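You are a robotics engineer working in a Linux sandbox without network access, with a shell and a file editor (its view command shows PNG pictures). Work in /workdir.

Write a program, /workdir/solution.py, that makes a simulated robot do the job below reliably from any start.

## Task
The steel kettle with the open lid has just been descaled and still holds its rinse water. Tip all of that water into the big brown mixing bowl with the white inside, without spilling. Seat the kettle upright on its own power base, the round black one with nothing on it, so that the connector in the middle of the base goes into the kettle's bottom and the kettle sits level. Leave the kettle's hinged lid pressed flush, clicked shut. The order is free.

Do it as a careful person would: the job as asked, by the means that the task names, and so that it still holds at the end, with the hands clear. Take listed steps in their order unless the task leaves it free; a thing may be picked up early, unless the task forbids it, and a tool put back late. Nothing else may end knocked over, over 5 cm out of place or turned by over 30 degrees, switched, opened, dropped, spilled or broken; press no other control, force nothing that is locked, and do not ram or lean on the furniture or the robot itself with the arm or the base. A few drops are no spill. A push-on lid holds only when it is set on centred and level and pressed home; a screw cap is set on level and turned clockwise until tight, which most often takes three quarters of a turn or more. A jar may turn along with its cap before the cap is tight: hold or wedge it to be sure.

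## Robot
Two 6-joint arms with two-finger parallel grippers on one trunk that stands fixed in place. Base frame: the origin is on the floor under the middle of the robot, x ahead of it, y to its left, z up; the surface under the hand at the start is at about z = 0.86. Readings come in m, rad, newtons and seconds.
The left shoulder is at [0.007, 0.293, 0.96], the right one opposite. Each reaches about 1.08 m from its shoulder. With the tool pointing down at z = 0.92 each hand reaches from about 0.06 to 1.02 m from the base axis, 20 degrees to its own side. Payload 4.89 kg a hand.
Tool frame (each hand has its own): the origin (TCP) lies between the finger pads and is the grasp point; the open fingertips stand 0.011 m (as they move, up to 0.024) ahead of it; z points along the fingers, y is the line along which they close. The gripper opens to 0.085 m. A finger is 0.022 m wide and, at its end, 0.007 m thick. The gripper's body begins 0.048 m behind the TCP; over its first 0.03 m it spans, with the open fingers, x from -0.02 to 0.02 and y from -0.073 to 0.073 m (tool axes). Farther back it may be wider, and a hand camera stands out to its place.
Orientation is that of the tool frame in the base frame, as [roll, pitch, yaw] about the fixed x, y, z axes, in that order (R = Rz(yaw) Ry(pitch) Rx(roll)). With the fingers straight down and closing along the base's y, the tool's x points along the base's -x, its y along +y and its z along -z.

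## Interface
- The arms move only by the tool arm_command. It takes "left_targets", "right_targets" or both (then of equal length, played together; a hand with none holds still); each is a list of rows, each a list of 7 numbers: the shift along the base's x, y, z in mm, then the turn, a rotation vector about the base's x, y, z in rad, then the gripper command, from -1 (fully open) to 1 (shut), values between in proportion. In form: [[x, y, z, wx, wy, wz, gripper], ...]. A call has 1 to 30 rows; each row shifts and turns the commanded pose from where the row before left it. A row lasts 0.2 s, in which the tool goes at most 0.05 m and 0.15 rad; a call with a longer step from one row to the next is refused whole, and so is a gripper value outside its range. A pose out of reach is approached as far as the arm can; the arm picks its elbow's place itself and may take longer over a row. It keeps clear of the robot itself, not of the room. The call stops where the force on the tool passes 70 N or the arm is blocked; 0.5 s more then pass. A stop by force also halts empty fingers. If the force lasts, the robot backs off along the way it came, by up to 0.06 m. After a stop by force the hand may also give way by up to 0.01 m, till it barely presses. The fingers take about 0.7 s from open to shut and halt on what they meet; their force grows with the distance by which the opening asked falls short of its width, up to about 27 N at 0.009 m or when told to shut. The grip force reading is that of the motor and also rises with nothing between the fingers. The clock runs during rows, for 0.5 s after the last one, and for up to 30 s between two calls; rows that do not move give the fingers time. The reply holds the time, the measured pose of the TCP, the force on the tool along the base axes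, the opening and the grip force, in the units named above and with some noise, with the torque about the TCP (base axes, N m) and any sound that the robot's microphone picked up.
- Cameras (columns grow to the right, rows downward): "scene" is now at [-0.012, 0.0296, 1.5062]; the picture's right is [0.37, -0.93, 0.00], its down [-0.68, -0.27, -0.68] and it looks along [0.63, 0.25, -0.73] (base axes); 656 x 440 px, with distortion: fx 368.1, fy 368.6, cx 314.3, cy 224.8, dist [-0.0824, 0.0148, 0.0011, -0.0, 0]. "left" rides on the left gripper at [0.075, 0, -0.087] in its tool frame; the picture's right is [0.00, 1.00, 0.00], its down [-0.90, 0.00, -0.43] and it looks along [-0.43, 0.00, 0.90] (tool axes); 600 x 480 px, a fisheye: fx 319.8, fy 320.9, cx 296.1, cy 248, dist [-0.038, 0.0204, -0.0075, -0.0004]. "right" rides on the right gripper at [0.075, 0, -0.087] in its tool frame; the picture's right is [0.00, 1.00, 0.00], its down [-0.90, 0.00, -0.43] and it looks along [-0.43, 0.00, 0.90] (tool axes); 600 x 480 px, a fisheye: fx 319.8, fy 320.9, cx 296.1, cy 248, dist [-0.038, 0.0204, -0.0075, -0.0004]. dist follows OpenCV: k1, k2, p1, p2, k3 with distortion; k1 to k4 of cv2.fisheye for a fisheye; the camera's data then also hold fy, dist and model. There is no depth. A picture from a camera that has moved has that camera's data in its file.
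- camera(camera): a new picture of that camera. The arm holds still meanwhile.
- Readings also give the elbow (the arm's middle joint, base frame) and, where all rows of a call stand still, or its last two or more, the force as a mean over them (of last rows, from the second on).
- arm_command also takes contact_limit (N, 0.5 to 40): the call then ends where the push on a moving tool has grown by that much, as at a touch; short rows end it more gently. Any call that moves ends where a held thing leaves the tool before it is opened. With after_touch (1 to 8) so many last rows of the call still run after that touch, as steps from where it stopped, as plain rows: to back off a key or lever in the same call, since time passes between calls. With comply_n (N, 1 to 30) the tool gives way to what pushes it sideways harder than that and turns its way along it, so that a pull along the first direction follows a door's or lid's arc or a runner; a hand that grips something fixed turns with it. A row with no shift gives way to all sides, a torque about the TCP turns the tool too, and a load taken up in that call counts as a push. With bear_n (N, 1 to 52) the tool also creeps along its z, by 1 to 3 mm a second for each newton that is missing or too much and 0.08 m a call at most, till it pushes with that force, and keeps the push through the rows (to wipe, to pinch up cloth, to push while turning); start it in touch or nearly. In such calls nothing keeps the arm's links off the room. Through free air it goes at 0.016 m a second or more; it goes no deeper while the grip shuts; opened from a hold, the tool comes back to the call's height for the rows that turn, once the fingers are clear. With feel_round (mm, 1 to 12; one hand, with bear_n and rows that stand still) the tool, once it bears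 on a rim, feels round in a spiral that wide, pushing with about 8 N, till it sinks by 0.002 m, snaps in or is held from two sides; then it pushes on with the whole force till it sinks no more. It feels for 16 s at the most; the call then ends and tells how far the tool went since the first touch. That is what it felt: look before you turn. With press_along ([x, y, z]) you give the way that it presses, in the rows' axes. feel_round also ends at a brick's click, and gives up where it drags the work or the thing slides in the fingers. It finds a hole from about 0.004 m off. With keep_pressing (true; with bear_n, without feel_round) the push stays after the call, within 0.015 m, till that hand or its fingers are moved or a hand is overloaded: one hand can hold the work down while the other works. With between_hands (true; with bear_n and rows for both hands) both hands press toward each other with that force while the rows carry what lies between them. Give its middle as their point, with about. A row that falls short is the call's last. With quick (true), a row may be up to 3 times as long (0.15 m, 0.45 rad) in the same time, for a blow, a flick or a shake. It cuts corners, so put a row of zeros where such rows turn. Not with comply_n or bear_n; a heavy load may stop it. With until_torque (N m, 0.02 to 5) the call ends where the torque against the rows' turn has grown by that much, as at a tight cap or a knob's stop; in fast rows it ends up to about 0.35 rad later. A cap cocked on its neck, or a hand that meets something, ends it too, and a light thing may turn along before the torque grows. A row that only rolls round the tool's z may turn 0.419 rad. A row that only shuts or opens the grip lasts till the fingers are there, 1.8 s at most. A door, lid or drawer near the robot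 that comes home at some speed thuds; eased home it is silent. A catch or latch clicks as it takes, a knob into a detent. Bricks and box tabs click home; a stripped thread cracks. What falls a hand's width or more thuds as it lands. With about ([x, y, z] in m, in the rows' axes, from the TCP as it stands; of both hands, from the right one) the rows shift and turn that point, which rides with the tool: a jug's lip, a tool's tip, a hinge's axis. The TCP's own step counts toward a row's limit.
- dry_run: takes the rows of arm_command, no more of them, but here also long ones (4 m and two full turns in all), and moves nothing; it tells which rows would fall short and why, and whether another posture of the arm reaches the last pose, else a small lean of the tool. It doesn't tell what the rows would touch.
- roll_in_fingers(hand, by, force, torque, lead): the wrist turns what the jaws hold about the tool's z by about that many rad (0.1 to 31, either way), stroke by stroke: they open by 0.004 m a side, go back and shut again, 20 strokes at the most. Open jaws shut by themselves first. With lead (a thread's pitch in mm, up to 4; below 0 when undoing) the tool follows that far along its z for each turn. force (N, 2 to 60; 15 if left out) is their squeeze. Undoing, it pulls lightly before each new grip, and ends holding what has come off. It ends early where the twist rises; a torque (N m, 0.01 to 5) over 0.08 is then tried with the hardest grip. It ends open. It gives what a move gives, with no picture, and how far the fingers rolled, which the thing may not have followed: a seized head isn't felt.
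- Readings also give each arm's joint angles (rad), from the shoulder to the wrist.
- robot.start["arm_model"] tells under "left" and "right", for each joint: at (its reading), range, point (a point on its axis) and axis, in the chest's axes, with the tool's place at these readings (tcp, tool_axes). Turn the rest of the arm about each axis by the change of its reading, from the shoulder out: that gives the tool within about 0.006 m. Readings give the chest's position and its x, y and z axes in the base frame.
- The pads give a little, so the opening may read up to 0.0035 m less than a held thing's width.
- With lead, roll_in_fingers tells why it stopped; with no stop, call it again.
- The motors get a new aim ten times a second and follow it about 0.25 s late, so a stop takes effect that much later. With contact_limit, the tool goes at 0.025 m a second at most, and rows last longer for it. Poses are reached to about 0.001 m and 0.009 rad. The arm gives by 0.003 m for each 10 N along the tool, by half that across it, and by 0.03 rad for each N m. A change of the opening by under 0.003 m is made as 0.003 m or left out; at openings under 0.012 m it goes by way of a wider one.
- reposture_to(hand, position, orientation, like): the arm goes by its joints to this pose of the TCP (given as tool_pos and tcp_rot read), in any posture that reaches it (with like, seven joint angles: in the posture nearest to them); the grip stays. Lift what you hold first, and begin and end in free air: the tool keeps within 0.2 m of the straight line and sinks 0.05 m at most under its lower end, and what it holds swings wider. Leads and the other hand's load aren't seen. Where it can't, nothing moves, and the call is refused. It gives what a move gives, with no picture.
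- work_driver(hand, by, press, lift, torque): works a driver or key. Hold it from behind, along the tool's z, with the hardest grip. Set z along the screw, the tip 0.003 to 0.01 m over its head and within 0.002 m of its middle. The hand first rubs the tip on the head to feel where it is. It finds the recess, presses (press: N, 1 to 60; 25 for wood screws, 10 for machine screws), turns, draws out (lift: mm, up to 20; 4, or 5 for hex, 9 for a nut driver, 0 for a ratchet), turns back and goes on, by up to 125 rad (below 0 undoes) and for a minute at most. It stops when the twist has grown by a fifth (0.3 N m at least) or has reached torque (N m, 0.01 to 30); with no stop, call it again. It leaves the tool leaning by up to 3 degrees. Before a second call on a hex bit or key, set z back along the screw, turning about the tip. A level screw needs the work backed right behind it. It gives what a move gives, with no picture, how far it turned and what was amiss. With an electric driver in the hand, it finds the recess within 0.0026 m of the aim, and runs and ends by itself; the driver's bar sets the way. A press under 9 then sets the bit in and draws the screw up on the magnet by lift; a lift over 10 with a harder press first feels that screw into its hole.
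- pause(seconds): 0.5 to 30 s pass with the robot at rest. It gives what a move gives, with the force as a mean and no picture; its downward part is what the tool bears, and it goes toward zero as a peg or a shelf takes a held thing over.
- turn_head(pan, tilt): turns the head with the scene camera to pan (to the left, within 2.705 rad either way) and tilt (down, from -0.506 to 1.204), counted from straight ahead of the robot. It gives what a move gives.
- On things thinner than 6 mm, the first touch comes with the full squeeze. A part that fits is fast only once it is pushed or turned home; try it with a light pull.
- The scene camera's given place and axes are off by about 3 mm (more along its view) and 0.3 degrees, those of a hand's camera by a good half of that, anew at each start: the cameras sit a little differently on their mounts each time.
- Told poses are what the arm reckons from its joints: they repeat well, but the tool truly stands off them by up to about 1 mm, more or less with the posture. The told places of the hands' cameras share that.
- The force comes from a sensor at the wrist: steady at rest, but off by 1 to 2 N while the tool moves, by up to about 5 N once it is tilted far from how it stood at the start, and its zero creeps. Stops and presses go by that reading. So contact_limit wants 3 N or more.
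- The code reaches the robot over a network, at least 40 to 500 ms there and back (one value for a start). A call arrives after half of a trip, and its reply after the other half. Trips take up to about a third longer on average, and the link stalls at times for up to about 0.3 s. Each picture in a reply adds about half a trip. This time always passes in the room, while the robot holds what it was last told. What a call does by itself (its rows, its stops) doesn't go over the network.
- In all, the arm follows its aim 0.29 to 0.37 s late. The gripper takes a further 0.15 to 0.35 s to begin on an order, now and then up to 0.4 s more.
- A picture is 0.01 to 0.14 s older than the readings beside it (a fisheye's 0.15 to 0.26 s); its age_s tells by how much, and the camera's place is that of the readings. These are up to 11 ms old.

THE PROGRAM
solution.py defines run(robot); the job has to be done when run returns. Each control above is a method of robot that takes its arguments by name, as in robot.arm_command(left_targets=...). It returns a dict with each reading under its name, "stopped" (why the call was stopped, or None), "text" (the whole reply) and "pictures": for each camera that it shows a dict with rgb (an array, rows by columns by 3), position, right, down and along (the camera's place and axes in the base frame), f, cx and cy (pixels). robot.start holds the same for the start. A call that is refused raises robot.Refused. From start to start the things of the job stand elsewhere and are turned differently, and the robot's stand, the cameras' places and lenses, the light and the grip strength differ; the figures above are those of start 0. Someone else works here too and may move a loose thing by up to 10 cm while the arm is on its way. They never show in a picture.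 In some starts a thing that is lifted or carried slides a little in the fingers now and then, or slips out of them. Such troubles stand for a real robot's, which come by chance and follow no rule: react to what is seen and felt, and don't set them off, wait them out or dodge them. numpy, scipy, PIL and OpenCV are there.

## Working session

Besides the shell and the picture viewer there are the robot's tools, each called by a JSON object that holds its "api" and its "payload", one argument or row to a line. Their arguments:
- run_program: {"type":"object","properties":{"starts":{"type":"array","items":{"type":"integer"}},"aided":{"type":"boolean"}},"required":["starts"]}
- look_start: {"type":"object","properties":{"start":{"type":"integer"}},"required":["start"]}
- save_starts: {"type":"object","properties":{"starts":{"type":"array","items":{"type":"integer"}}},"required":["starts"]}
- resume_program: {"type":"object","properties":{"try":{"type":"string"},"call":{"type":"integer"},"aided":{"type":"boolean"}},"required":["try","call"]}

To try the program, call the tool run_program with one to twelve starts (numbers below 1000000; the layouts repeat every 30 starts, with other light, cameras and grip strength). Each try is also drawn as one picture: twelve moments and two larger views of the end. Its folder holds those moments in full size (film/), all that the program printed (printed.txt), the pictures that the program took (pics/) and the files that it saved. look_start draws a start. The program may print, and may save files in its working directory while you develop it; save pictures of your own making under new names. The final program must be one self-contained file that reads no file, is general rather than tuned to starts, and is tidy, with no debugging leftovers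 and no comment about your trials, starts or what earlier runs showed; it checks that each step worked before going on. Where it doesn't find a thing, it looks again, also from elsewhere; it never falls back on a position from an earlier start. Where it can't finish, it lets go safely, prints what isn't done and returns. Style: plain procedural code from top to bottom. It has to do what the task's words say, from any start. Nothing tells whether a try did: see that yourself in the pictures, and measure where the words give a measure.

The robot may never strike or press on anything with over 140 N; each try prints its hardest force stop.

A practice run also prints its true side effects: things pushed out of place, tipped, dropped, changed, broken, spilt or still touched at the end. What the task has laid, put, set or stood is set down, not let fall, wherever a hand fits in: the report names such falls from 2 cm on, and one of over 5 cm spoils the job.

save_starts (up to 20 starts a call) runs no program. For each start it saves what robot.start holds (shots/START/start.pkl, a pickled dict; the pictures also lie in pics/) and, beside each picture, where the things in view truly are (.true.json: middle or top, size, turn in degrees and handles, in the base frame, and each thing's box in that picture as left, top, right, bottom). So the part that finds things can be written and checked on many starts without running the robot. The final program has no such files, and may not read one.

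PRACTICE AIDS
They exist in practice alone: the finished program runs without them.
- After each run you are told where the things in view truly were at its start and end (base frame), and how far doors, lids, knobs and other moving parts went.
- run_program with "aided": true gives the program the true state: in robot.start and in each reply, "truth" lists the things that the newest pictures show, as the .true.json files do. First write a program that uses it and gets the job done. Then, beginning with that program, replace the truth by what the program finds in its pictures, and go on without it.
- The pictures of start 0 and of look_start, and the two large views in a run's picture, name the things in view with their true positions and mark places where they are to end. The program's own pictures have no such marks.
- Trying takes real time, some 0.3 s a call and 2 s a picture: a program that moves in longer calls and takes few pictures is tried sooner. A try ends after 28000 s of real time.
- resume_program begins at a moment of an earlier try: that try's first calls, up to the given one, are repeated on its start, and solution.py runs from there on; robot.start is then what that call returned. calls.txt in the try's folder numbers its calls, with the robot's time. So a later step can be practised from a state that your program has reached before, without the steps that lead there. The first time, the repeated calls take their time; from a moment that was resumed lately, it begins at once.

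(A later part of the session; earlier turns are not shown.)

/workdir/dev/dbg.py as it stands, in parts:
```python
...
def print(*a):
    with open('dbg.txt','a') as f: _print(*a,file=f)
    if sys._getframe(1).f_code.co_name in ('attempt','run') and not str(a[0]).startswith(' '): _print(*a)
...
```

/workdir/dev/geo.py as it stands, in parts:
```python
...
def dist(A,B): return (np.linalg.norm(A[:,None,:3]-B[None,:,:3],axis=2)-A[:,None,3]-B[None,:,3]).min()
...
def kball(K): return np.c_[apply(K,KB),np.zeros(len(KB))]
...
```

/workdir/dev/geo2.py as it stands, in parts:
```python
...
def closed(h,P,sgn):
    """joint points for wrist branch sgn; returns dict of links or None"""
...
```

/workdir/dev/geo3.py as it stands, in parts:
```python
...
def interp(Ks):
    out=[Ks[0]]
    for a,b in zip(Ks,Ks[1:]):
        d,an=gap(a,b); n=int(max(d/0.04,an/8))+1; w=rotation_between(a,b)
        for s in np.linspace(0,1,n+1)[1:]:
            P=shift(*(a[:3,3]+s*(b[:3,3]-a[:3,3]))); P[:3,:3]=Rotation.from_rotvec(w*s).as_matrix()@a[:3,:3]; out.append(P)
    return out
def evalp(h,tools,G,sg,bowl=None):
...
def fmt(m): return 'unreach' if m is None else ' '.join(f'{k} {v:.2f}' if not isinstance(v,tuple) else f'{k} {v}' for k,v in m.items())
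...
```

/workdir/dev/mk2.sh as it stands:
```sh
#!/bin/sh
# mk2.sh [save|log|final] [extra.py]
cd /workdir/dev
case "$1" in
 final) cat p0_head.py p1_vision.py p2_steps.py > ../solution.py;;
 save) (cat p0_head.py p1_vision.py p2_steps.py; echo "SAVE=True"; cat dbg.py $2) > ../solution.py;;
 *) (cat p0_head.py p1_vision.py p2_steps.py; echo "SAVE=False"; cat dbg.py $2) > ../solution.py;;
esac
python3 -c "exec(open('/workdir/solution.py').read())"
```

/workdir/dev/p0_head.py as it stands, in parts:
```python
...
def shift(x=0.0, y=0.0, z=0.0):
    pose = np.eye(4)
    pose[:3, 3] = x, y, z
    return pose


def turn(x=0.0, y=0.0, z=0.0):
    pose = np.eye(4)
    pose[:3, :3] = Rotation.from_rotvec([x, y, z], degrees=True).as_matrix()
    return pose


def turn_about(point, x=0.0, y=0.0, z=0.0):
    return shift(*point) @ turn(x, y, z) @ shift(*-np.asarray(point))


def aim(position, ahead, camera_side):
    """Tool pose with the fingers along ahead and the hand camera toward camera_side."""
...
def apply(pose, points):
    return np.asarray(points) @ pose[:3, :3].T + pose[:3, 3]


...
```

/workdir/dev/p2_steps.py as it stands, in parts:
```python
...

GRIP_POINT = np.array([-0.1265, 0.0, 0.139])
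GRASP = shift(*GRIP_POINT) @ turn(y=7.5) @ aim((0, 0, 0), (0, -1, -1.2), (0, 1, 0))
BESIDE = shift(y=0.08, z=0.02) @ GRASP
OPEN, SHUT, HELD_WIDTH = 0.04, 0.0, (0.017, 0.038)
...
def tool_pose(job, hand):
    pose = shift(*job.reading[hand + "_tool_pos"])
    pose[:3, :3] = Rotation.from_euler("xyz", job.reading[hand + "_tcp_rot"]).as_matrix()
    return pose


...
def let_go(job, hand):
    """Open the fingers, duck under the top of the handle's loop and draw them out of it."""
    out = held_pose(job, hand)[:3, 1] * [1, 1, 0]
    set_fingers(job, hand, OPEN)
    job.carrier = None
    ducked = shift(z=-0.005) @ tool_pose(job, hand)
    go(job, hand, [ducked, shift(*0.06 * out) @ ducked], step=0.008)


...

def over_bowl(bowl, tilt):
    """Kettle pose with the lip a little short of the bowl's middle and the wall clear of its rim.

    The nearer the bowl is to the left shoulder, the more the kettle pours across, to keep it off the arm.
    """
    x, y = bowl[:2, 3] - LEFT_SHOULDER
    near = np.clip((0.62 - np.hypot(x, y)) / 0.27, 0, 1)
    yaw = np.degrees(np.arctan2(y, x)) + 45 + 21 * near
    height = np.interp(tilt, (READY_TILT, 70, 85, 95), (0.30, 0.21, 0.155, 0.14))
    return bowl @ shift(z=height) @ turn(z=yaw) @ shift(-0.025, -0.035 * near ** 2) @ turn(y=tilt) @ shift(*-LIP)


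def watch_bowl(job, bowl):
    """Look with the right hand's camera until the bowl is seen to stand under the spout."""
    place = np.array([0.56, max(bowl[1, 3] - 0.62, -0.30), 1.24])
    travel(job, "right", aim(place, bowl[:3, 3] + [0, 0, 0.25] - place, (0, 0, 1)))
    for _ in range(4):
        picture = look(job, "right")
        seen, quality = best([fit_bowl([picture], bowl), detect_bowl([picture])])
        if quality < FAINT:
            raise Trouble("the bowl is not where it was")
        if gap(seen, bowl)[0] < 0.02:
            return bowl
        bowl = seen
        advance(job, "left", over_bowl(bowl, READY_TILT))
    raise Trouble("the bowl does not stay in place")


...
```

```bash
cd /workdir/dev; ls -t *.py | head -30; for f in $(ls -t g*.py | head -4); do echo "=== $f"; cat $f; done | head -220
```

```text
sm.py
p2_steps.py
p2_v2.py
h2.py
h1.py
dbg.py
p0_head.py
p1_vision.py
p2_old.py
c2.py
ev.py
calib.py
c1.py
g7.py
g6.py
x2.py
g5.py
geo2.py
g4.py
geo3.py
geo.py
park2.py
x1.py
park.py
t6.py
t5.py
t4.py
t3.py
t2.py
t1.py
=== g7.py
from geo3 import *
from t2 import ktruth
np.set_printoptions(suppress=True,linewidth=220,precision=3)
for f in ['013_start15/snap09_left','013_start19/snap09_left','013_start19/snap16_left','013_start1/snap12_left','013_start3/snap13_left']:
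    d=pickle.load(open('/workdir/runs/'+f+'.pkl','rb')); q=np.array(d['r']['left_joint angles']); K=ktruth(d['T'].values())[0]
    L,i=closed('left',tpose('left',q),-1); print(f,round(dist(L['w1'],kball(K)),3),round(dist(L['fo'],kball(K)),3),apply(np.linalg.inv(K),i['w1']),apply(np.linalg.inv(K),L['w1'][0,:3]))
for e,ry,rz,gz in ((45,7.5,0,0.143),(50,7.5,0,0.143),(55,7.5,0,0.143),(45,3.5,0,0.143),(50,3.5,0,0.143),(45,0,0,0.143),(45,7.5,8,0.143),(50,7.5,5,0.143),(50,5,5,0.143),(45,7.5,0,0.155),(50,7.5,0,0.15)):
    G=shift(-0.1256,0,gz)@turn(y=ry)@turn(z=rz)@aim((0,0,0),(0,-np.cos(np.radians(e)),-np.sin(np.radians(e))),(0,1,0))
    out=[]
    for kx,ky,yaw in ((0.49,-0.05,90),(0.44,-0.1,90),(0.40,-0.1,90),(0.42,-0.19,90),(0.44,-0.1,96),(0.44,-0.1,84),(0.6,-0.15,90)):
        K=shift(kx,ky,0.86)@turn(z=yaw); r=closed('left',K@G,-1)
        out.append(np.nan if r is None else min(dist(r[0]['w1'],kball(K)),dist(r[0]['fo'],kball(K))))
    print(e,ry,rz,gz,np.array(out))
=== g6.py
from geo3 import *
from multiprocessing import Pool
import itertools
def ob2(x,y,tilt,dl,dh,short,lat,up):
    yaw=np.degrees(np.arctan2(y-0.42,x-0.06))+np.interp(tilt,(55,85),(dl,dh))
    height = BOWL_H + 0.035 + np.interp(tilt,(55,70,85,95),(up,0.035+0.4*(up-0.07),0.012,0))
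    return shift(x, y, COUNTER_Z + height) @ turn(z=yaw) @ shift(x=-short,y=-lat) @ turn(y=tilt) @ shift(*-LIP)
B=[(0.41,0.25),(0.41,0.35),(0.41,0.45),(0.41,0.55),(0.45,0.42),(0.5,0.25),(0.5,0.42),(0.5,0.6),(0.65,0.25),(0.65,0.6)]
def score(m):
    if m is None: return -1
    return min(min(m[k] for k in ('ksh','kup','kfo','kel')),m['pole']-0.0,(m['sin']-0.15)/3,m['reach']*2)
def job(par):
    out=[]
    for x,y in B:
        Ks=[ob2(x,y,t,*par) for t in range(55,116,10)]
        out.append(evalp('left',[K@GRASP for K in Ks],GRASP,-1))
    return out
if __name__=='__main__':
    pars=list(itertools.product((45,55,65,75),(45,55,62,68),(0.03,0.0,-0.015),(0,0.03,0.05),(0.09,0.15,0.22)))
    with Pool(2) as p: R=p.map(job,pars)
    S=np.array([[score(m) for m in r] for r in R])
    for i in np.argsort(-S.min(1))[:8]: print(pars[i],S[i].round(3))
    print()
    for j,b in enumerate(B):
        for i in np.argsort(-S[:,j])[:3]: print(b,pars[i],fmt(R[i][j]))
=== g5.py
from geo3 import *
from multiprocessing import Pool
import itertools
def ob2(x,y,tilt,dl,dh,short,lat,up):
    yaw=np.degrees(np.arctan2(y-0.42,x-0.06))+np.interp(tilt,(50,85),(dl,dh))
    height = BOWL_H + 0.03 + max(np.clip((BOWL_R - short) / np.tan(np.radians(tilt)), 0, 0.18), up*np.clip((80-tilt)/30,0,1))
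    return shift(x, y, COUNTER_Z + height) @ turn(z=yaw) @ shift(x=-short,y=-lat) @ turn(y=tilt) @ shift(*-LIP)
B=[(0.41,0.25),(0.41,0.35),(0.41,0.45),(0.41,0.55),(0.5,0.25),(0.5,0.42),(0.5,0.6),(0.65,0.25),(0.65,0.6)]
def score(m):
    if m is None: return -1
    return min(min(m[k] for k in ('ksh','kup','kfo','kel')),m['pole']-0.0,(m['sin']-0.15)/3,m['reach']*2)
def job(par):
    out=[]
    for x,y in B:
        Ks=[shift(0.45,-0.05,1.04)@turn(z=90)@turn(y=35)]+[ob2(x,y,t,*par) for t in range(35,126,10)]
        out.append(evalp('left',interp([K@GRASP for K in Ks]),GRASP,-1))
    return out
if __name__=='__main__':
    pars=list(itertools.product((50,60,70,80),(45,55,62),(0.035,0.0),(0,0.03),(0,0.15,0.22)))
    with Pool(8) as p: R=p.map(job,pars)
    S=np.array([[score(m) for m in r] for r in R])
    for i in np.argsort(-S.min(1))[:12]: print(pars[i],S[i].round(3))
    i=S.min(1).argmax()
    for b,m in zip(B,R[i]): print(b,fmt(m))
    print()
    for j,b in enumerate(B): print(b,pars[S[:,j].argmax()],S[:,j].max().round(3))
=== geo2.py
from geo import *
def closed(h,P,sgn):
    """joint points for wrist branch sgn; returns dict of links or None"""
    s=1 if h=='left' else -1
    S=np.array([0.06,0.42*s,0.96]); z=P[:3,2]; p=P[:3,3]; wc=p-0.242*z
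    d=wc-S; r=np.hypot(d[0],d[1])
    if r<0.14: return None
    hd=np.arctan2(d[1],d[0])+s*np.arcsin(0.134/r)
    f=np.array([np.cos(hd),np.sin(hd),0]); a=s*np.array([-np.sin(hd),np.cos(hd),0])
    u=np.cross(a,z)*s; sn=np.linalg.norm(u); u=-sgn*u/sn*-1
    w2=wc-0.1*u; w1=w2+0.127*a
    X=(w1-S)@f; Z=w1[2]-S[2]; D=np.hypot(X,Z)
    if D>0.812 or D<0.13: return None
    ang=np.arctan2(Z,X)+np.arccos((0.425**2+D*D-0.392**2)/(2*0.425*D))
    e=S+0.425*(np.cos(ang)*f+[0,0,np.sin(ang)]); o=-a
    p1=S+0.138*o; eu=e+0.138*o; el=e+0.007*o
    T=P[:3,:3]
    L=dict(sh=np.vstack([seg(S-[0,0,0.16],S+[0,0,0.02],0.06,5),seg(S,p1+0.02*o,0.06,5)]),up=seg(p1,eu,0.05,12),el=seg(eu+0.01*o,el,0.06,5),fo=seg(el,w1,0.04,14),w1=seg(w1-0.03*o,w2,0.042,5),
        w2=seg(w2-0.02*u,wc,0.04,5),gr=np.vstack([seg(wc-0.03*z,p-0.07*z,0.04,8),seg(p-0.05*z-0.05*T[:,1],p-0.05*z+0.05*T[:,1],0.02,3),[[*(p+T@[0.075,0,-0.087]),0.025]]]))
    q4=np.arctan2(u[2],u@f); q6=np.arctan2(u@T[:,1],u@T[:,0])
    return L,dict(hd=np.degrees(hd),lift=np.degrees(ang),sin=sn,D=D,u=np.degrees(q4),q6=np.degrees(q6),w1=w1,e=eu)
POLE=seg(np.array([-0.11,0,0.9]),np.array([-0.11,0,1.5]),0.04,20)
if __name__=='__main__':
    for f in ['013_start15/snap09_left','013_start15/snap11_left','013_start1/snap16_left']:
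        d=pickle.load(open('/workdir/runs/'+f+'.pkl','rb')); q=np.array(d['r']['left_joint angles'])
        print(q,fk('left',q,True)[2][4]); 
        for sg in (1,-1): L,i=closed('left',tpose('left',q),sg); print(sg,i,dist(L['el'],POLE))
    d=pickle.load(open('/workdir/runs/013_start19/snap10_left.pkl','rb'))
    for p in ([0.299, 0.1823, 1.1917],[0.3022, 0.1779, 1.1959]):
        P=turn(z=41)@turn(y=35)@d['hold']; P[:3,3]=p
        for sg in (1,-1): L,i=closed('left',P,sg); print(sg,i,dist(L['el'],POLE))
```

View /workdir/runs/017_start19/film.png

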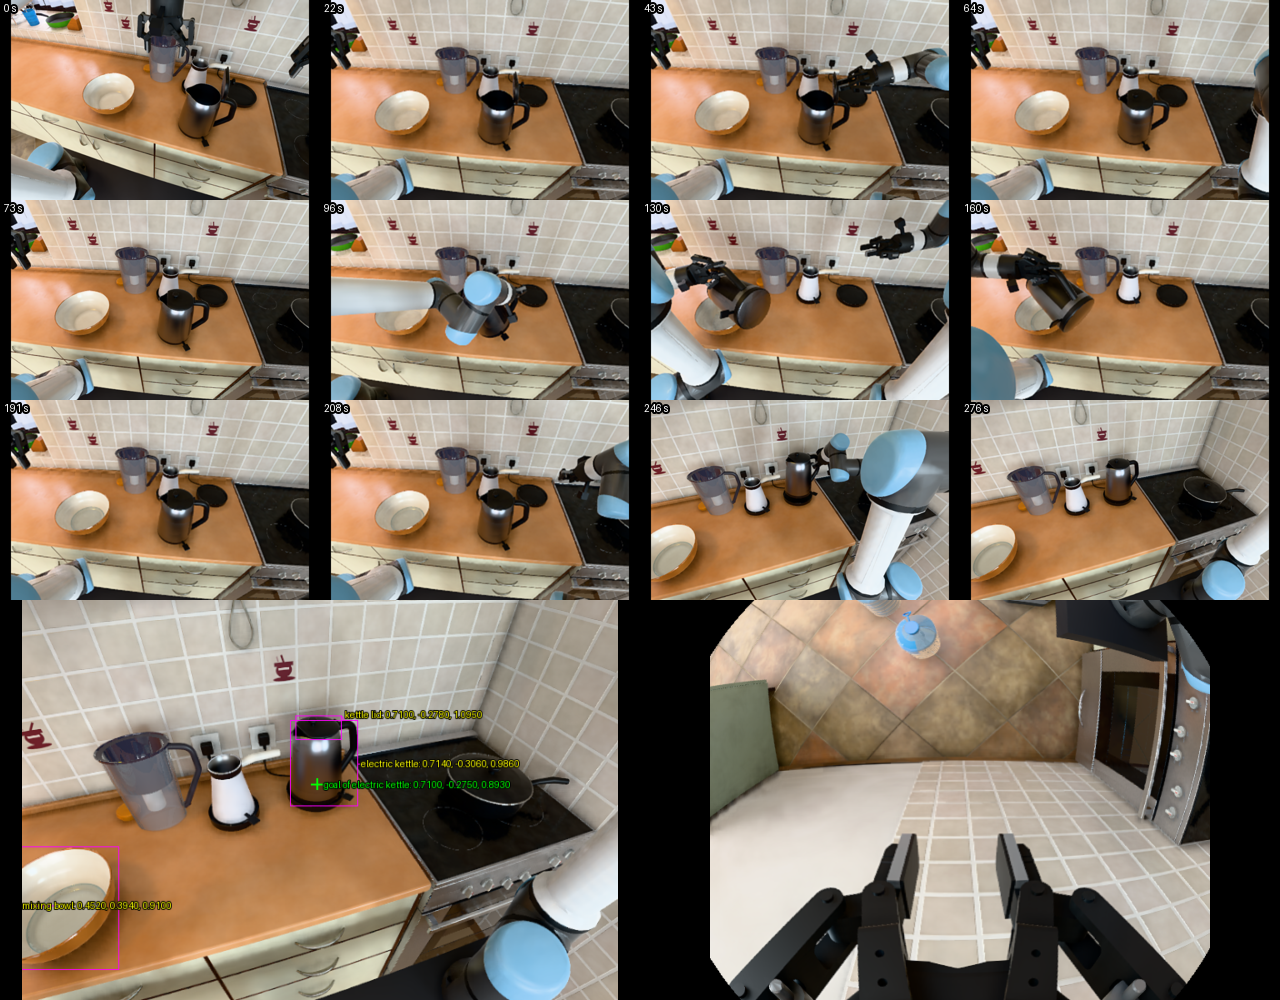

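```bash
cd /workdir/dev; cat geo.py geo3.py | cut -c1-260; for s in 15 19; do grep -B7 -A3 "leant" ../runs/017_start$s/dbg.txt | cut -c1-220; done; grep -l leant ../runs/*/dbg.txt ../runs/*/printed.txt
```

```text
import kin, pickle, glob
from kin import fk, ik, M, CH
exec(open('/workdir/dev/p0_head.py').read())
src=open('/workdir/dev/p2_steps.py').read(); exec(src[:src.index('class Trouble')])
np.set_printoptions(suppress=True,linewidth=220,precision=3)
def seg(a,b,r,n=8): return np.c_[a+np.linspace(0,1,n)[:,None]*(b-a),np.full(n,r)]
def links(h,q):
    P,T,p,ax=fk(h,q,True); off=p[1]-p[0]; o=unit(off)
    eu=p[3]+off*(0.131/0.138); z=T[:,2]; wc=P-0.242*z
    return dict(sh=np.vstack([seg(p[0]-[0,0,0.16],p[0]+[0,0,0.02],0.06,5),seg(p[0],p[1]+0.02*o,0.06,5)]),up=seg(p[1],eu,0.05,16),el=seg(eu+0.01*o,p[3],0.06,5),fo=seg(p[3],p[4],0.04,16),w1=seg(p[4]-0.015*o,p[5],0.04,5),
        w2=seg(p[5]-0.02*unit(wc-p[5]),wc,0.04,5),gr=np.vstack([seg(wc-0.03*z,P-0.07*z,0.04,8),seg(P-0.05*z-0.05*T[:,1],P-0.05*z+0.05*T[:,1],0.02,3),[[*(P+T@[0.075,0,-0.087]),0.025]]]))
def dist(A,B): return (np.linalg.norm(A[:,None,:3]-B[None,:,:3],axis=2)-A[:,None,3]-B[None,:,3]).min()
KB=np.vstack([ring(np.interp(z,BODY_Z,BODY_R),z,np.arange(0,360,15)) for z in np.linspace(0,0.22,8)]+[ring(0.03,0.0,np.arange(0,360,60)),[[0.0135,0,0.255],[0.077,0,0.22]],ring(np.array([0.10,0.127]),0.025,120.0),ring(HANDLE_R+0.011,HANDLE_Z,180.)])
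def kball(K): return np.c_[apply(K,KB),np.zeros(len(KB))]
def follow(h,q,poses):
    out=[]
    for P in poses:
        p0,R0=fk(h,q); w=kin.logr(P[:3,:3]@R0.T); p=P[:3,3]
        n=max(1,int(max(np.linalg.norm(p-p0)/0.04,np.linalg.norm(w)/0.12)))
        for s in np.linspace(0,1,n+1)[1:]:
            q,e,lim=ik(h,p0+s*(p-p0),kin.rv(w*s)@R0,q); out.append((q,e,lim))
    return q,out
def tpose(h,q):
    P,T=fk(h,q); X=shift(*P); X[:3,:3]=T; return X
def selfd(L):
    return {a+'-'+b:round(dist(L[a],L[b]),3) for a,b in (('sh','w1'),('sh','w2'),('sh','gr'),('up','w1'),('up','w2'),('up','gr'),('fo','gr'),('fo','w2'),('el','gr'))}
if __name__=='__main__':
    from t2 import ktruth
    for f in ['013_start15/snap09_left','013_start15/snap11_left','013_start15/snap13_left','013_start19/snap09_left','013_start19/snap16_left','013_start1/snap12_left','013_start3/snap13_left','013_start1/snap14_left','013_start1/snap16_left']:
        d=pickle.load(open('/workdir/runs/'+f+'.pkl','rb')); q=np.array(d['r']['left_joint angles']); K=ktruth(d['T'].values())[0]
        L=links('left',q); print(f,q,selfd(L)); print('     kettle',{k:round(dist(v,kball(K)),3) for k,v in L.items()})
    d=pickle.load(open('/workdir/runs/013_start19/snap10_left.pkl','rb')); q=np.array(d['r']['left_joint angles'])
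    def ob(x,y,tilt):
        yaw=np.degrees(np.arctan2(y-0.42,x-0.06))+45; short=0.035
        height = BOWL_H + 0.03 + np.clip((BOWL_R - short) / np.tan(np.radians(tilt)), 0, 0.18)
        return shift(x, y, COUNTER_Z + height) @ turn(z=yaw) @ shift(x=-short) @ turn(y=tilt) @ shift(*-LIP)
    q,o=follow('left',q,[shift(z=0.18)@d['kettle']@turn(y=35)@d['hold'],ob(0.45,0.398,35)@d['hold']])
    for a in o: print(fk('left',a[0])[0],a[0],selfd(links('left',a[0])))
from geo2 import *
import sys
def ob(x,y,yaw,tilt,short=0.035,up=0):
    height = BOWL_H + 0.03 + up*np.clip((70-tilt)/30,0,1) + np.clip((BOWL_R - short) / np.tan(np.radians(tilt)), 0, 0.18)
    return shift(x, y, COUNTER_Z + height) @ turn(z=yaw) @ shift(x=-short) @ turn(y=tilt) @ shift(*-LIP)
def interp(Ks):
    out=[Ks[0]]
    for a,b in zip(Ks,Ks[1:]):
        d,an=gap(a,b); n=int(max(d/0.04,an/8))+1; w=rotation_between(a,b)
        for s in np.linspace(0,1,n+1)[1:]:
            P=shift(*(a[:3,3]+s*(b[:3,3]-a[:3,3]))); P[:3,:3]=Rotation.from_rotvec(w*s).as_matrix()@a[:3,:3]; out.append(P)
    return out
def evalp(h,tools,G,sg,bowl=None):
    m={}; us=[]; q6=[]
    def upd(k,v): m[k]=min(m.get(k,9),v)
    for P in tools:
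        r=closed(h,P,sg)
        if r is None: return None
        L,i=r; Kb=kball(P@np.linalg.inv(G))
        upd('sin',i['sin']); us.append(i['u']-0*i['lift']); q6.append(i['q6'])
        for k in ('sh','up','fo','w1','el'): upd('k'+k,dist(L[k],Kb))
        upd('pole',min(dist(L[k],POLE) for k in ('el','up','fo')))
        upd('fo-gr',dist(L['fo'],L['gr'])); upd('up-w',min(dist(np.vstack([L['up'],L['sh']]),L[k]) for k in ('w1','w2','gr')))
        A=np.vstack([L[k] for k in ('fo','w1','w2','gr')]); upd('low',(A[:,2]-A[:,3]).min()-0.96); upd('reach',0.817-i['D'])
    us=np.degrees(np.unwrap(np.radians(us))); q6=np.degrees(np.unwrap(np.radians(q6)))
    m['u']=(round(us.min()),round(us.max())); m['q6']=(round(q6.min()),round(q6.max()))
    return m
def fmt(m): return 'unreach' if m is None else ' '.join(f'{k} {v:.2f}' if not isinstance(v,tuple) else f'{k} {v}' for k,v in m.items())
if __name__=='__main__':
    for bx,by in ((0.42,0.3),(0.45,0.4),(0.43,0.55),(0.62,0.55),(0.6,0.28)):
        for sg in (-1,1):
            for yaw in (0,20,40,60,80,100,120,140):
                m=evalp('left',interp([ob(bx,by,yaw,t)@GRASP for t in range(35,126,10)]),GRASP,sg)
                if m and min(v for k,v in m.items() if k not in('u','q6','sin'))>0.0: print(bx,by,sg,yaw,fmt(m))
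        print()
#14 [58] t=126 hold left q 0.72 slip [ 2.  -4.3  8.4  2.2 -2.1 -3.7] at [ 322.2  134.5 1064.5] tilt 69.0 err [ 0.7  0.3  0.6 -0.6 -0.3 -0.6] o 0.0237 39.3 Fz -9.1
#15 [63] t=145 hold left q 0.89 slip [ 3.3 -5.9  5.6  1.6 -3.  -4.9] at [ 379.8  194.8 1166.4] tilt 117.0 err [ 1.6  0.9 -0.8  0.2 -0.2  0.3] o 0.0237 39.0 Fz -6.2
    weigh 6.30 t=148 pour:733<empty_kettle:751<attempt:835
    weigh 6.20 t=150 pour:735<empty_kettle:751<attempt:835
#16 [74] t=176 hold left q 0.85 slip [ 1.7 -5.1  7.   2.4 -1.3 -4.7] at [440.3 -95.9 906.3] tilt 1.8 err [ 1.2  1.3  0.7  0.1 -0.2 -0.1] o 0.0237 39.3 Fz -8.7
    weigh 9.00 t=178 empty_kettle:755<attempt:835<attempt:955
  [77] t=182 play:449<move:464<lower:636 left [0.4472, -0.2192, 1.0064] F [1.4, 1.9, -8.2] o 0.0237 stopped in row 13 (left hand): the force on the tool changed by as much as was asked; the commanded pose now l []
  [79] t=187 play:449<move:464<go:471 left [0.3877, -0.2178, 1.0014] F [1.3, 1.7, -0.5] o 0.04  ['the left forearm leant on something, up to 8 N']
    weigh 0.10 t=189 empty_kettle:757<attempt:835<attempt:955
#17 [85] t=199 find kettle [444. -93.] yaw 90.2 q 0.91 true [0.441, -0.126, 0.97]
#18 [88] t=202 find base [ 714. -324.] yaw 0.0 q 0.84 true [0.71, -0.325, 0.877]
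#13 [55] t=119 bowl fisheye [451.  391.7] q 0.74 true [0.452, 0.394, 0.91]
#14 [58] t=123 hold left q 0.83 slip [ 1.7  0.9  3.1  0.8 -1.7 -0.7] at [ 341.4  162.6 1066.3] tilt 69.9 err [ 0.2 -0.7  0.4  0.2  0.2  0.1] o 0.0235 23.4 Fz -15.4
#15 [63] t=139 hold left q 0.87 slip [ 1.  -3.2 -2.4  1.7 -2.5 -3.8] at [ 382.6  229.5 1166.5] tilt 117.5 err [ 1.  -0.5  1.1 -0.6 -0.5  0.4] o 0.0235 23.7 Fz -15.3
    weigh 15.50 t=141 pour:733<empty_kettle:751<attempt:835
    weigh 15.50 t=143 pour:735<empty_kettle:751<attempt:835
#16 [74] t=170 hold left q 0.84 slip [ 2.4 -3.8 -0.6  2.9 -0.2 -3.4] at [434.8 -55.4 904.3] tilt 2.3 err [-0.1 -2.9  0.1 -0.5 -0.1  0. ] o 0.0243 22.8 Fz -11.6
    weigh 11.70 t=172 empty_kettle:755<attempt:835<attempt:955
  [77] t=177 play:449<move:464<lower:636 left [0.4439, -0.1748, 1.0001] F [1.0, 0.3, -10.4] o 0.0248 stopped in row 13 (left hand): the force on the tool changed by as much as was asked; the commanded pose now l ['the le
  [78] t=179 play:449<set_fingers:477<let_go:644 left [0.4439, -0.1738, 1.0003] F [-0.4, 1.0, -2.9] o 0.0405  ['the left forearm leant on something, up to 6 N']
  [79] t=181 play:449<move:464<go:471 left [0.3838, -0.1734, 0.9951] F [-0.2, 0.4, -3.1] o 0.0405  ['the left forearm leant on something, up to 9 N']
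    weigh 2.80 t=183 empty_kettle:757<attempt:835<attempt:955
#17 [85] t=193 find kettle [440. -45.] yaw 89.4 q 0.92 true [0.442, -0.081, 0.97]
#18 [88] t=196 find base [ 708. -271.] yaw 0.0 q 0.89 true [0.71, -0.275, 0.877]
../runs/017_start15/dbg.txt
../runs/017_start19/dbg.txt
../runs/013_start15/printed.txt
../runs/013_start19/printed.txt
```

```bash
cd /workdir/dev; grep leant ../runs/013_start1[59]/printed.txt | cut -c1-330; python3 g7.py; cat > g8.py <<'E'
from geo3 import *
np.set_printoptions(suppress=True,linewidth=220,precision=3)
def clear(K,T):
    L,i=closed('left',T,-1); kb=kball(K); A=np.vstack([L['w1'],L['fo']])
    D=np.linalg.norm(A[:,None,:3]-kb[None,:,:3],axis=2)-A[:,None,3]; a,b=np.unravel_index(D.argmin(),D.shape)
    return round(D.min(),4),apply(np.linalg.inv(K),A[a,:3]),KB[b]
for name,K,p,rot in (('19 down',shift(0.4405,-0.049,0.86)@turn(z=90),[0.4439,-0.1748,1.0001],[2.9,-0.2,-3.4]),('19 out',shift(0.4405,-0.049,0.86)@turn(z=90),[0.3838,-0.1734,0.9951],[2.9,-0.2,-3.4]),
   ('15 down',shift(0.44,-0.094,0.86)@turn(z=90),[0.4472,-0.2192,1.0064],[2.4,-1.3,-4.7]),('15 out',shift(0.44,-0.094,0.86)@turn(z=90),[0.3877,-0.2178,1.0014],[2.4,-1.3,-4.7]),
   ('19 grip',shift(0.44,-0.047,0.86)@turn(z=92),None,[0,0,0]),('15 grip',shift(0.44,-0.095,0.86)@turn(z=90),None,[0,0,0])):
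    T=K@turn(*-np.array(rot))@GRASP
    T[:3,3]=p if p else (K@GRASP)[:3,3]
    print(name,*clear(K,T))
    if not p:
        for y,z in ((0.045,0),(0.08,0.02)): print('   ',y,*clear(K,K@shift(0,y,z)@GRASP))
E
python3 g8.py
```

```text
../runs/013_start15/printed.txt:  [36] t=81 play:444<move:459<go:466 left [0.4403, -0.2213, 1.0031] F [1.3, 1.1, 0.1] o 0.0419  ['the left forearm leant on something, up to 7 N']
../runs/013_start15/printed.txt:  [39] t=85 play:444<set_fingers:472<take_kettle:572 left [0.4401, -0.2215, 1.0031] F [1.5, 1.4, 2.5] o 0.024  ['the left forearm leant on something, up to 5 N']
../runs/013_start15/printed.txt:  [50] t=114 play:444<move:459<carry:580 left [0.3222, 0.243, 1.1935] F [4.1, -0.1, -7.3] o 0.0237  ['the left upper arm leant on something, up to 6 N']
../runs/013_start15/printed.txt:  [53] t=122 play:444<move:459<carry:580 left [0.3758, 0.2816, 1.1948] F [3.2, -1.1, -8.9] o 0.024  ['the left upper arm leant on something, up to 5 N']
../runs/013_start15/printed.txt:  [58] t=144 play:444<move:459<carry:580 left [0.3161, 0.2362, 1.1963] F [21.5, -7.3, 13.0] o 0.0237  ['the left upper arm leant on something, up to 28 N']
../runs/013_start15/printed.txt:  [59] t=146 play:444<move:459<carry:580 left [0.2944, 0.2191, 1.2056] F [22.2, -13.1, 19.2] o 0.0237  ['the left upper arm leant on something, up to 38 N', 'hardest press of base, trunk or arm so far: 38 N']
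../runs/013_start15/printed.txt:  [60] t=152 play:444<move:459<go:466 right [0.1654, -0.741, 1.2487] F [1.5, 0.0, 0.2] o 0.0422  ['the left upper arm leant on something, up to 35 N', 'hardest press of base, trunk or arm so far: 38 N']
../runs/013_start15/printed.txt:  [61] t=156 play:444<move:459<go:466 right [-0.3411, -0.7596, 1.2201] F [1.0, 0.2, 0.5] o 0.0422  ['the left upper arm leant on something, up to 35 N', 'hardest press of base, trunk or arm so far: 38 N']
../runs/013_start15/printed.txt:  [62] t=157 play:444<move:459<carry:580 left [0.2927, 0.2111, 1.1991] F [8.7, -6.8, 3.9] o 0.024  ["left hand out of reach, approached as far as the arm can: row 2 (row 2: the arm would meet the robot's body; short by 0.006 m and 0.017 rad)", 'the left upper arm leant on something, up to 43 N', '
../runs/013_start15/printed.txt:  [63] t=158 play:444<move:459<carry:580 left [0.2926, 0.2107, 1.1994] F [8.2, -7.9, 3.6] o 0.024  ["left hand out of reach, approached as far as the arm can: row 1 (row 1: the arm would meet the robot's body; short by 0.019 m and 0.052 rad)", 'the left upper arm leant on something, up to 15 N', '
../runs/013_start15/printed.txt:  [64] t=160 play:444<set_fingers:472<withdraw:760 right [-0.3415, -0.7601, 1.22] F [0.6, 0.2, 1.0] o 0.0422  ['the left upper arm leant on something, up to 14 N', 'hardest press of base, trunk or arm so far: 41 N']
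../runs/013_start15/printed.txt:  [65] t=161 play:444<move:459<carry:580 left [0.2937, 0.2115, 1.2006] F [2.1, -1.5, -5.6] o 0.024  ["left hand out of reach, approached as far as the arm can: row 2 (row 2: the arm would meet the robot's body; short by 0.007 m and 0.017 rad)", 'the left upper arm leant on something, up to 26 N', 
../runs/013_start19/printed.txt:  [69] t=148 play:444<move:459<go:466 left [0.4377, -0.182, 1.0045] F [-0.8, 0.3, -2.9] o 0.0424  ['the left forearm leant on something, up to 9 N']
../runs/013_start19/printed.txt:  [72] t=152 play:444<set_fingers:472<take_kettle:572 left [0.4378, -0.1817, 1.0042] F [-0.1, 0.6, 0.1] o 0.0243  ['the left forearm leant on something, up to 9 N']
013_start15/snap09_left 0.011 0.026 [0.03  0.107 0.261] [0.046 0.081 0.261]
013_start19/snap09_left 0.011 0.027 [0.032 0.11  0.257] [0.048 0.085 0.257]
013_start19/snap16_left 0.011 0.026 [0.023 0.106 0.264] [0.038 0.08  0.264]
013_start1/snap12_left 0.018 0.033 [0.036 0.118 0.256] [0.053 0.094 0.256]
013_start3/snap13_left 0.014 0.03 [0.033 0.114 0.256] [0.05  0.089 0.256]
45 7.5 0 0.143 [0.019 0.01  0.008 0.007 0.007 0.019 0.023]
50 7.5 0 0.143 [0.029 0.023 0.022 0.022 0.022 0.028 0.031]
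55 7.5 0 0.143 [0.04  0.037 0.035 0.031 0.03  0.04  0.041]
45 3.5 0 0.143 [0.018 0.012 0.011 0.011 0.011 0.018 0.022]
50 3.5 0 0.143 [0.029 0.026 0.026 0.027 0.025 0.028 0.03 ]
45 0 0 0.143 [0.019 0.014 0.014 0.015 0.016 0.018 0.021]
45 7.5 8 0.143 [0.02  0.016 0.017 0.018 0.018 0.019 0.022]
50 7.5 5 0.143 [0.029 0.027 0.027 0.027 0.025 0.029 0.031]
50 5 5 0.143 [0.03  0.029 0.03  0.027 0.025 0.03  0.031]
45 7.5 0 0.155 [0.027 0.02  0.018 0.018 0.018 0.026 0.03 ]
50 7.5 0 0.15 [0.034 0.029 0.029 0.029 0.029 0.034 0.036]
19 down 0.0137 [0.048 0.078 0.266] [0.03  0.051 0.22 ]
19 out 0.0446 [0.043 0.126 0.265] [0.015 0.057 0.22 ]
15 down 0.018 [0.046 0.068 0.275] [0.03  0.051 0.22 ]
15 out 0.0428 [0.042 0.117 0.274] [0.015 0.057 0.22 ]
19 grip 0.0202 [0.055 0.069 0.274] [0.042 0.042 0.22 ]
    0.045 0.039 [0.051 0.104 0.277] [0.03  0.051 0.22 ]
    0.08 0.0719 [0.047 0.132 0.3  ] [0.015 0.057 0.22 ]
15 grip 0.0199 [0.055 0.068 0.275] [0.042 0.042 0.22 ]
    0.045 0.0387 [0.05  0.104 0.278] [0.03  0.051 0.22 ]
    0.08 0.0719 [0.047 0.132 0.3  ] [0.015 0.057 0.22 ]
```

```bash
cd /workdir/dev; cat > g9.py <<'E'
from geo3 import *
src=open('p2_steps.py').read(); exec(src[src.index('def over_bowl'):src.index('def watch_bowl')])
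np.set_printoptions(suppress=True,linewidth=220,precision=3)
def mk(e,gz,rz=0): return shift(-0.1265,0,gz)@turn(y=7.5)@turn(z=rz)@aim((0,0,0),(0,-np.cos(np.radians(e)),-np.sin(np.radians(e))),(0,1,0))
for e,gz in ((50,0.145),(50,0.139),(53,0.139),(55,0.139),(55,0.137)):
    G=mk(e,gz); print('==',e,gz)
    out=[]
    for kx,ky,yaw in ((0.49,-0.05,90),(0.44,-0.1,90),(0.40,-0.1,90),(0.42,-0.19,90),(0.44,-0.1,96),(0.44,-0.1,84),(0.6,-0.15,90),(0.64,-0.1,90)):
        K=shift(kx,ky,0.86)@turn(z=yaw); o=[]
        for X in (np.eye(4),turn_about(GRIP_POINT,-3,0,4)):
            r=closed('left',K@X@G,-1); o.append(np.nan if r is None else min(dist(r[0]['w1'],kball(K)),dist(r[0]['fo'],kball(K))))
        out.append(o+[r[1]['D'] if r else np.nan])
    print(np.array(out).T)
    for b in [(0.41,0.25),(0.41,0.4),(0.41,0.55),(0.45,0.4),(0.48,0.34),(0.5,0.6),(0.62,0.28),(0.62,0.55),(0.7,0.6)]:
        S=shift(0.46,-0.07,0.86)@turn(z=90)
        Ks=[S,shift(z=0.2)@S@turn(y=35)]+[over_bowl(shift(*b,0.86),t) for t in (55,62,70,80,90,100,110,118)]
        print('  ',b,fmt(evalp('left',interp([K@G for K in Ks]),G,-1)))
    for b in ((0.71,-0.325),(0.81,-0.225),(0.81,-0.325),(0.88,-0.2)):
        K=shift(*b,0.876+0.04)@turn(z=100)
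        print('   base',b,[None if r is None else round(r[1]['D'],3) for r in (closed('right',K@G,s) for s in (1,-1))],end='')
    print()
E
python3 g9.py
```

```text
== 50 0.145
[[0.03  0.025 0.024 0.024 0.024 0.03  0.032 0.039]
 [0.022 0.017 0.017 0.017 0.018 0.022 0.025 0.033]
 [0.567 0.593 0.581 0.67  0.611 0.574 0.703 0.682]]
   (0.41, 0.25) sin 0.41 ksh 0.11 kup 0.06 kfo 0.04 kw1 0.03 kel 0.12 pole 0.13 fo-gr 0.06 up-w 0.12 low 0.04 reach 0.25 u (-134, 56) q6 (-282, -124)
   (0.41, 0.4) sin 0.40 ksh 0.10 kup 0.05 kfo 0.04 kw1 0.03 kel 0.13 pole 0.06 fo-gr 0.06 up-w 0.11 low 0.04 reach 0.25 u (-133, 57) q6 (-281, -124)
   (0.41, 0.55) sin 0.40 ksh 0.11 kup 0.06 kfo 0.04 kw1 0.03 kel 0.13 pole 0.02 fo-gr 0.06 up-w 0.12 low 0.04 reach 0.25 u (-134, 57) q6 (-282, -124)
   (0.45, 0.4) sin 0.40 ksh 0.11 kup 0.06 kfo 0.04 kw1 0.03 kel 0.12 pole 0.08 fo-gr 0.06 up-w 0.12 low 0.04 reach 0.25 u (-134, 56) q6 (-282, -124)
   (0.48, 0.34) sin 0.41 ksh 0.13 kup 0.08 kfo 0.04 kw1 0.03 kel 0.12 pole 0.11 fo-gr 0.06 up-w 0.14 low 0.04 reach 0.25 u (-135, 56) q6 (-283, -124)
   (0.5, 0.6) sin 0.41 ksh 0.15 kup 0.08 kfo 0.04 kw1 0.03 kel 0.10 pole 0.07 fo-gr 0.06 up-w 0.15 low 0.04 reach 0.23 u (-135, 57) q6 (-284, -124)
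   (0.62, 0.28) sin 0.43 ksh 0.23 kup 0.08 kfo 0.04 kw1 0.03 kel 0.07 pole 0.14 fo-gr 0.06 up-w 0.14 low 0.04 reach 0.12 u (-135, 56) q6 (-283, -124)
   (0.62, 0.55) sin 0.43 ksh 0.23 kup 0.08 kfo 0.04 kw1 0.03 kel 0.07 pole 0.13 fo-gr 0.06 up-w 0.14 low 0.04 reach 0.12 u (-135, 56) q6 (-283, -124)
   (0.7, 0.6) sin 0.43 ksh 0.30 kup 0.08 kfo 0.04 kw1 0.03 kel 0.06 pole 0.14 fo-gr 0.05 up-w 0.14 low 0.04 reach 0.03 u (-136, 56) q6 (-285, -124)
   base (0.71, -0.325) [np.float64(0.673), np.float64(0.475)]   base (0.81, -0.225) [np.float64(0.764), np.float64(0.571)]   base (0.81, -0.325) [np.float64(0.762), np.float64(0.568)]   base (0.88, -0.2) [None, np.float64(0.641)]
== 50 0.139
[[0.025 0.019 0.018 0.018 0.018 0.025 0.028 0.036]
 [0.018 0.012 0.011 0.011 0.012 0.018 0.021 0.03 ]
 [0.565 0.591 0.579 0.669 0.61  0.572 0.702 0.681]]
   (0.41, 0.25) sin 0.41 ksh 0.11 kup 0.07 kfo 0.03 kw1 0.02 kel 0.13 pole 0.13 fo-gr 0.06 up-w 0.12 low 0.03 reach 0.25 u (-134, 56) q6 (-282, -124)
   (0.41, 0.4) sin 0.39 ksh 0.10 kup 0.05 kfo 0.03 kw1 0.02 kel 0.13 pole 0.05 fo-gr 0.06 up-w 0.11 low 0.03 reach 0.25 u (-133, 57) q6 (-281, -124)
   (0.41, 0.55) sin 0.40 ksh 0.11 kup 0.06 kfo 0.03 kw1 0.02 kel 0.13 pole 0.02 fo-gr 0.06 up-w 0.12 low 0.03 reach 0.25 u (-134, 58) q6 (-282, -124)
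   (0.45, 0.4) sin 0.40 ksh 0.11 kup 0.07 kfo 0.03 kw1 0.02 kel 0.13 pole 0.08 fo-gr 0.06 up-w 0.12 low 0.03 reach 0.25 u (-134, 56) q6 (-282, -124)
   (0.48, 0.34) sin 0.41 ksh 0.13 kup 0.08 kfo 0.03 kw1 0.02 kel 0.12 pole 0.11 fo-gr 0.06 up-w 0.13 low 0.03 reach 0.25 u (-135, 56) q6 (-283, -124)
   (0.5, 0.6) sin 0.41 ksh 0.15 kup 0.09 kfo 0.03 kw1 0.02 kel 0.11 pole 0.07 fo-gr 0.06 up-w 0.14 low 0.03 reach 0.24 u (-136, 57) q6 (-284, -124)
   (0.62, 0.28) sin 0.43 ksh 0.23 kup 0.09 kfo 0.03 kw1 0.02 kel 0.07 pole 0.13 fo-gr 0.06 up-w 0.14 low 0.03 reach 0.12 u (-135, 56) q6 (-283, -124)
   (0.62, 0.55) sin 0.43 ksh 0.23 kup 0.09 kfo 0.03 kw1 0.02 kel 0.07 pole 0.13 fo-gr 0.06 up-w 0.14 low 0.03 reach 0.13 u (-135, 56) q6 (-283, -124)
   (0.7, 0.6) sin 0.43 ksh 0.30 kup 0.08 kfo 0.03 kw1 0.02 kel 0.07 pole 0.13 fo-gr 0.05 up-w 0.14 low 0.03 reach 0.03 u (-136, 56) q6 (-285, -124)
   base (0.71, -0.325) [np.float64(0.669), np.float64(0.472)]   base (0.81, -0.225) [np.float64(0.762), np.float64(0.569)]   base (0.81, -0.325) [np.float64(0.759), np.float64(0.566)]   base (0.88, -0.2) [None, np.float64(0.638)]
== 53 0.139
[[0.032 0.027 0.027 0.027 0.026 0.031 0.034 0.04 ]
 [0.024 0.02  0.02  0.021 0.021 0.024 0.026 0.033]
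 [0.569 0.594 0.582 0.672 0.612 0.576 0.706 0.686]]
   (0.41, 0.25) sin 0.43 ksh 0.11 kup 0.06 kfo 0.04 kw1 0.03 kel 0.12 pole 0.14 fo-gr 0.06 up-w 0.12 low 0.04 reach 0.25 u (-134, 54) q6 (-283, -125)
   (0.41, 0.4) sin 0.42 ksh 0.10 kup 0.05 kfo 0.04 kw1 0.03 kel 0.13 pole 0.06 fo-gr 0.06 up-w 0.11 low 0.04 reach 0.25 u (-133, 55) q6 (-282, -125)
   (0.41, 0.55) sin 0.42 ksh 0.11 kup 0.06 kfo 0.04 kw1 0.03 kel 0.12 pole 0.03 fo-gr 0.06 up-w 0.12 low 0.04 reach 0.25 u (-134, 55) q6 (-282, -125)
   (0.45, 0.4) sin 0.42 ksh 0.11 kup 0.06 kfo 0.04 kw1 0.03 kel 0.12 pole 0.09 fo-gr 0.06 up-w 0.12 low 0.04 reach 0.25 u (-134, 54) q6 (-283, -125)
   (0.48, 0.34) sin 0.44 ksh 0.13 kup 0.07 kfo 0.04 kw1 0.03 kel 0.11 pole 0.12 fo-gr 0.06 up-w 0.13 low 0.04 reach 0.25 u (-135, 54) q6 (-284, -125)
   (0.5, 0.6) sin 0.43 ksh 0.15 kup 0.08 kfo 0.04 kw1 0.03 kel 0.10 pole 0.08 fo-gr 0.06 up-w 0.14 low 0.04 reach 0.23 u (-135, 55) q6 (-284, -125)
   (0.62, 0.28) sin 0.45 ksh 0.23 kup 0.08 kfo 0.04 kw1 0.03 kel 0.06 pole 0.14 fo-gr 0.06 up-w 0.13 low 0.04 reach 0.12 u (-135, 54) q6 (-283, -125)
   (0.62, 0.55) sin 0.45 ksh 0.23 kup 0.08 kfo 0.04 kw1 0.03 kel 0.06 pole 0.14 fo-gr 0.06 up-w 0.13 low 0.04 reach 0.12 u (-135, 54) q6 (-283, -125)
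   (0.7, 0.6) sin 0.45 ksh 0.30 kup 0.08 kfo 0.04 kw1 0.03 kel 0.06 pole 0.14 fo-gr 0.05 up-w 0.14 low 0.04 reach 0.02 u (-136, 54) q6 (-285, -125)
   base (0.71, -0.325) [np.float64(0.682), np.float64(0.484)]   base (0.81, -0.225) [np.float64(0.775), np.float64(0.58)]   base (0.81, -0.325) [np.float64(0.773), np.float64(0.577)]   base (0.88, -0.2) [None, np.float64(0.649)]
== 55 0.139
[[0.036 0.033 0.033 0.028 0.027 0.036 0.038 0.044]
 [0.029 0.026 0.026 0.025 0.024 0.028 0.03  0.036]
 [0.572 0.597 0.584 0.674 0.614 0.579 0.709 0.689]]
   (0.41, 0.25) sin 0.45 ksh 0.11 kup 0.06 kfo 0.04 kw1 0.03 kel 0.12 pole 0.14 fo-gr 0.06 up-w 0.12 low 0.04 reach 0.24 u (-134, 53) q6 (-283, -125)
   (0.41, 0.4) sin 0.43 ksh 0.10 kup 0.05 kfo 0.04 kw1 0.03 kel 0.12 pole 0.07 fo-gr 0.06 up-w 0.11 low 0.04 reach 0.24 u (-133, 53) q6 (-282, -125)
   (0.41, 0.55) sin 0.43 ksh 0.11 kup 0.06 kfo 0.04 kw1 0.03 kel 0.12 pole 0.04 fo-gr 0.06 up-w 0.11 low 0.04 reach 0.24 u (-134, 54) q6 (-283, -125)
   (0.45, 0.4) sin 0.44 ksh 0.11 kup 0.06 kfo 0.04 kw1 0.03 kel 0.12 pole 0.10 fo-gr 0.06 up-w 0.12 low 0.04 reach 0.24 u (-134, 53) q6 (-283, -125)
   (0.48, 0.34) sin 0.45 ksh 0.13 kup 0.07 kfo 0.04 kw1 0.03 kel 0.11 pole 0.13 fo-gr 0.06 up-w 0.13 low 0.04 reach 0.24 u (-135, 53) q6 (-284, -125)
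   (0.5, 0.6) sin 0.45 ksh 0.15 kup 0.08 kfo 0.04 kw1 0.03 kel 0.10 pole 0.09 fo-gr 0.06 up-w 0.14 low 0.04 reach 0.22 u (-135, 53) q6 (-284, -125)
   (0.62, 0.28) sin 0.47 ksh 0.23 kup 0.07 kfo 0.04 kw1 0.03 kel 0.05 pole 0.14 fo-gr 0.06 up-w 0.13 low 0.04 reach 0.11 u (-134, 53) q6 (-283, -125)
   (0.62, 0.55) sin 0.47 ksh 0.23 kup 0.07 kfo 0.04 kw1 0.03 kel 0.05 pole 0.14 fo-gr 0.06 up-w 0.13 low 0.04 reach 0.11 u (-134, 53) q6 (-283, -125)
   (0.7, 0.6) sin 0.47 ksh 0.30 kup 0.07 kfo 0.04 kw1 0.03 kel 0.06 pole 0.14 fo-gr 0.05 up-w 0.13 low 0.04 reach 0.02 u (-135, 53) q6 (-285, -125)
   base (0.71, -0.325) [np.float64(0.691), np.float64(0.492)]   base (0.81, -0.225) [np.float64(0.784), np.float64(0.588)]   base (0.81, -0.325) [np.float64(0.781), np.float64(0.584)]   base (0.88, -0.2) [None, np.float64(0.656)]
== 55 0.137
[[0.034 0.031 0.031 0.027 0.026 0.034 0.036 0.042]
 [0.027 0.024 0.024 0.024 0.022 0.027 0.029 0.035]
 [0.571 0.596 0.584 0.673 0.614 0.579 0.708 0.688]]
   (0.41, 0.25) sin 0.45 ksh 0.11 kup 0.06 kfo 0.04 kw1 0.03 kel 0.12 pole 0.14 fo-gr 0.06 up-w 0.12 low 0.04 reach 0.24 u (-134, 53) q6 (-283, -125)
   (0.41, 0.4) sin 0.43 ksh 0.10 kup 0.05 kfo 0.04 kw1 0.03 kel 0.12 pole 0.07 fo-gr 0.06 up-w 0.10 low 0.04 reach 0.24 u (-133, 53) q6 (-282, -125)
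   (0.41, 0.55) sin 0.43 ksh 0.11 kup 0.06 kfo 0.04 kw1 0.03 kel 0.12 pole 0.04 fo-gr 0.06 up-w 0.11 low 0.04 reach 0.24 u (-134, 54) q6 (-283, -125)
   (0.45, 0.4) sin 0.44 ksh 0.11 kup 0.06 kfo 0.04 kw1 0.03 kel 0.12 pole 0.10 fo-gr 0.06 up-w 0.12 low 0.04 reach 0.24 u (-134, 53) q6 (-283, -125)
   (0.48, 0.34) sin 0.45 ksh 0.13 kup 0.07 kfo 0.04 kw1 0.03 kel 0.11 pole 0.13 fo-gr 0.06 up-w 0.13 low 0.04 reach 0.24 u (-135, 53) q6 (-284, -125)
   (0.5, 0.6) sin 0.45 ksh 0.16 kup 0.08 kfo 0.04 kw1 0.03 kel 0.10 pole 0.09 fo-gr 0.06 up-w 0.14 low 0.04 reach 0.22 u (-135, 53) q6 (-284, -125)
   (0.62, 0.28) sin 0.47 ksh 0.23 kup 0.07 kfo 0.04 kw1 0.03 kel 0.05 pole 0.14 fo-gr 0.06 up-w 0.13 low 0.04 reach 0.11 u (-134, 53) q6 (-283, -125)
   (0.62, 0.55) sin 0.47 ksh 0.23 kup 0.07 kfo 0.04 kw1 0.03 kel 0.06 pole 0.14 fo-gr 0.06 up-w 0.13 low 0.04 reach 0.11 u (-134, 53) q6 (-284, -125)
   (0.7, 0.6) sin 0.47 ksh 0.30 kup 0.08 kfo 0.04 kw1 0.03 kel 0.06 pole 0.14 fo-gr 0.05 up-w 0.13 low 0.04 reach 0.02 u (-135, 53) q6 (-285, -125)
   base (0.71, -0.325) [np.float64(0.69), np.float64(0.491)]   base (0.81, -0.225) [np.float64(0.783), np.float64(0.587)]   base (0.81, -0.325) [np.float64(0.78), np.float64(0.583)]   base (0.88, -0.2) [None, np.float64(0.656)]
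```

```bash
cd /workdir/dev; python3 - <<'E'
s=open('p2_steps.py').read()
def rep(a,b):
    global s
    assert s.count(a)==1,(s.count(a),a)
    s=s.replace(a,b)
rep("GRIP_POINT = np.array([-0.1265, 0.0, 0.139])","GRIP_POINT = np.array([-0.1265, 0.0, 0.138])")
rep("aim((0, 0, 0), (0, -1, -1.2), (0, 1, 0))\n","aim((0, 0, 0), (0, -3, -4), (0, 1, 0)) @ shift(z=-0.004)\n")
rep('''    """Open the fingers, duck under the top of the handle's loop and draw them out of it."""
''','''    """Open the fingers, duck under the top of the handle's loop if they have slid up to it, and draw them out."""
''')
rep("ducked = shift(z=-0.005) @ tool_pose(job, hand)","ducked = shift(z=-np.clip(job.hold[2, 3] - GRASP[2, 3] - 0.008, 0, 0.006)) @ tool_pose(job, hand)")
open('p2_steps.py','w').write(s)
E
./mk2.sh log
```

```text
(no output)
```

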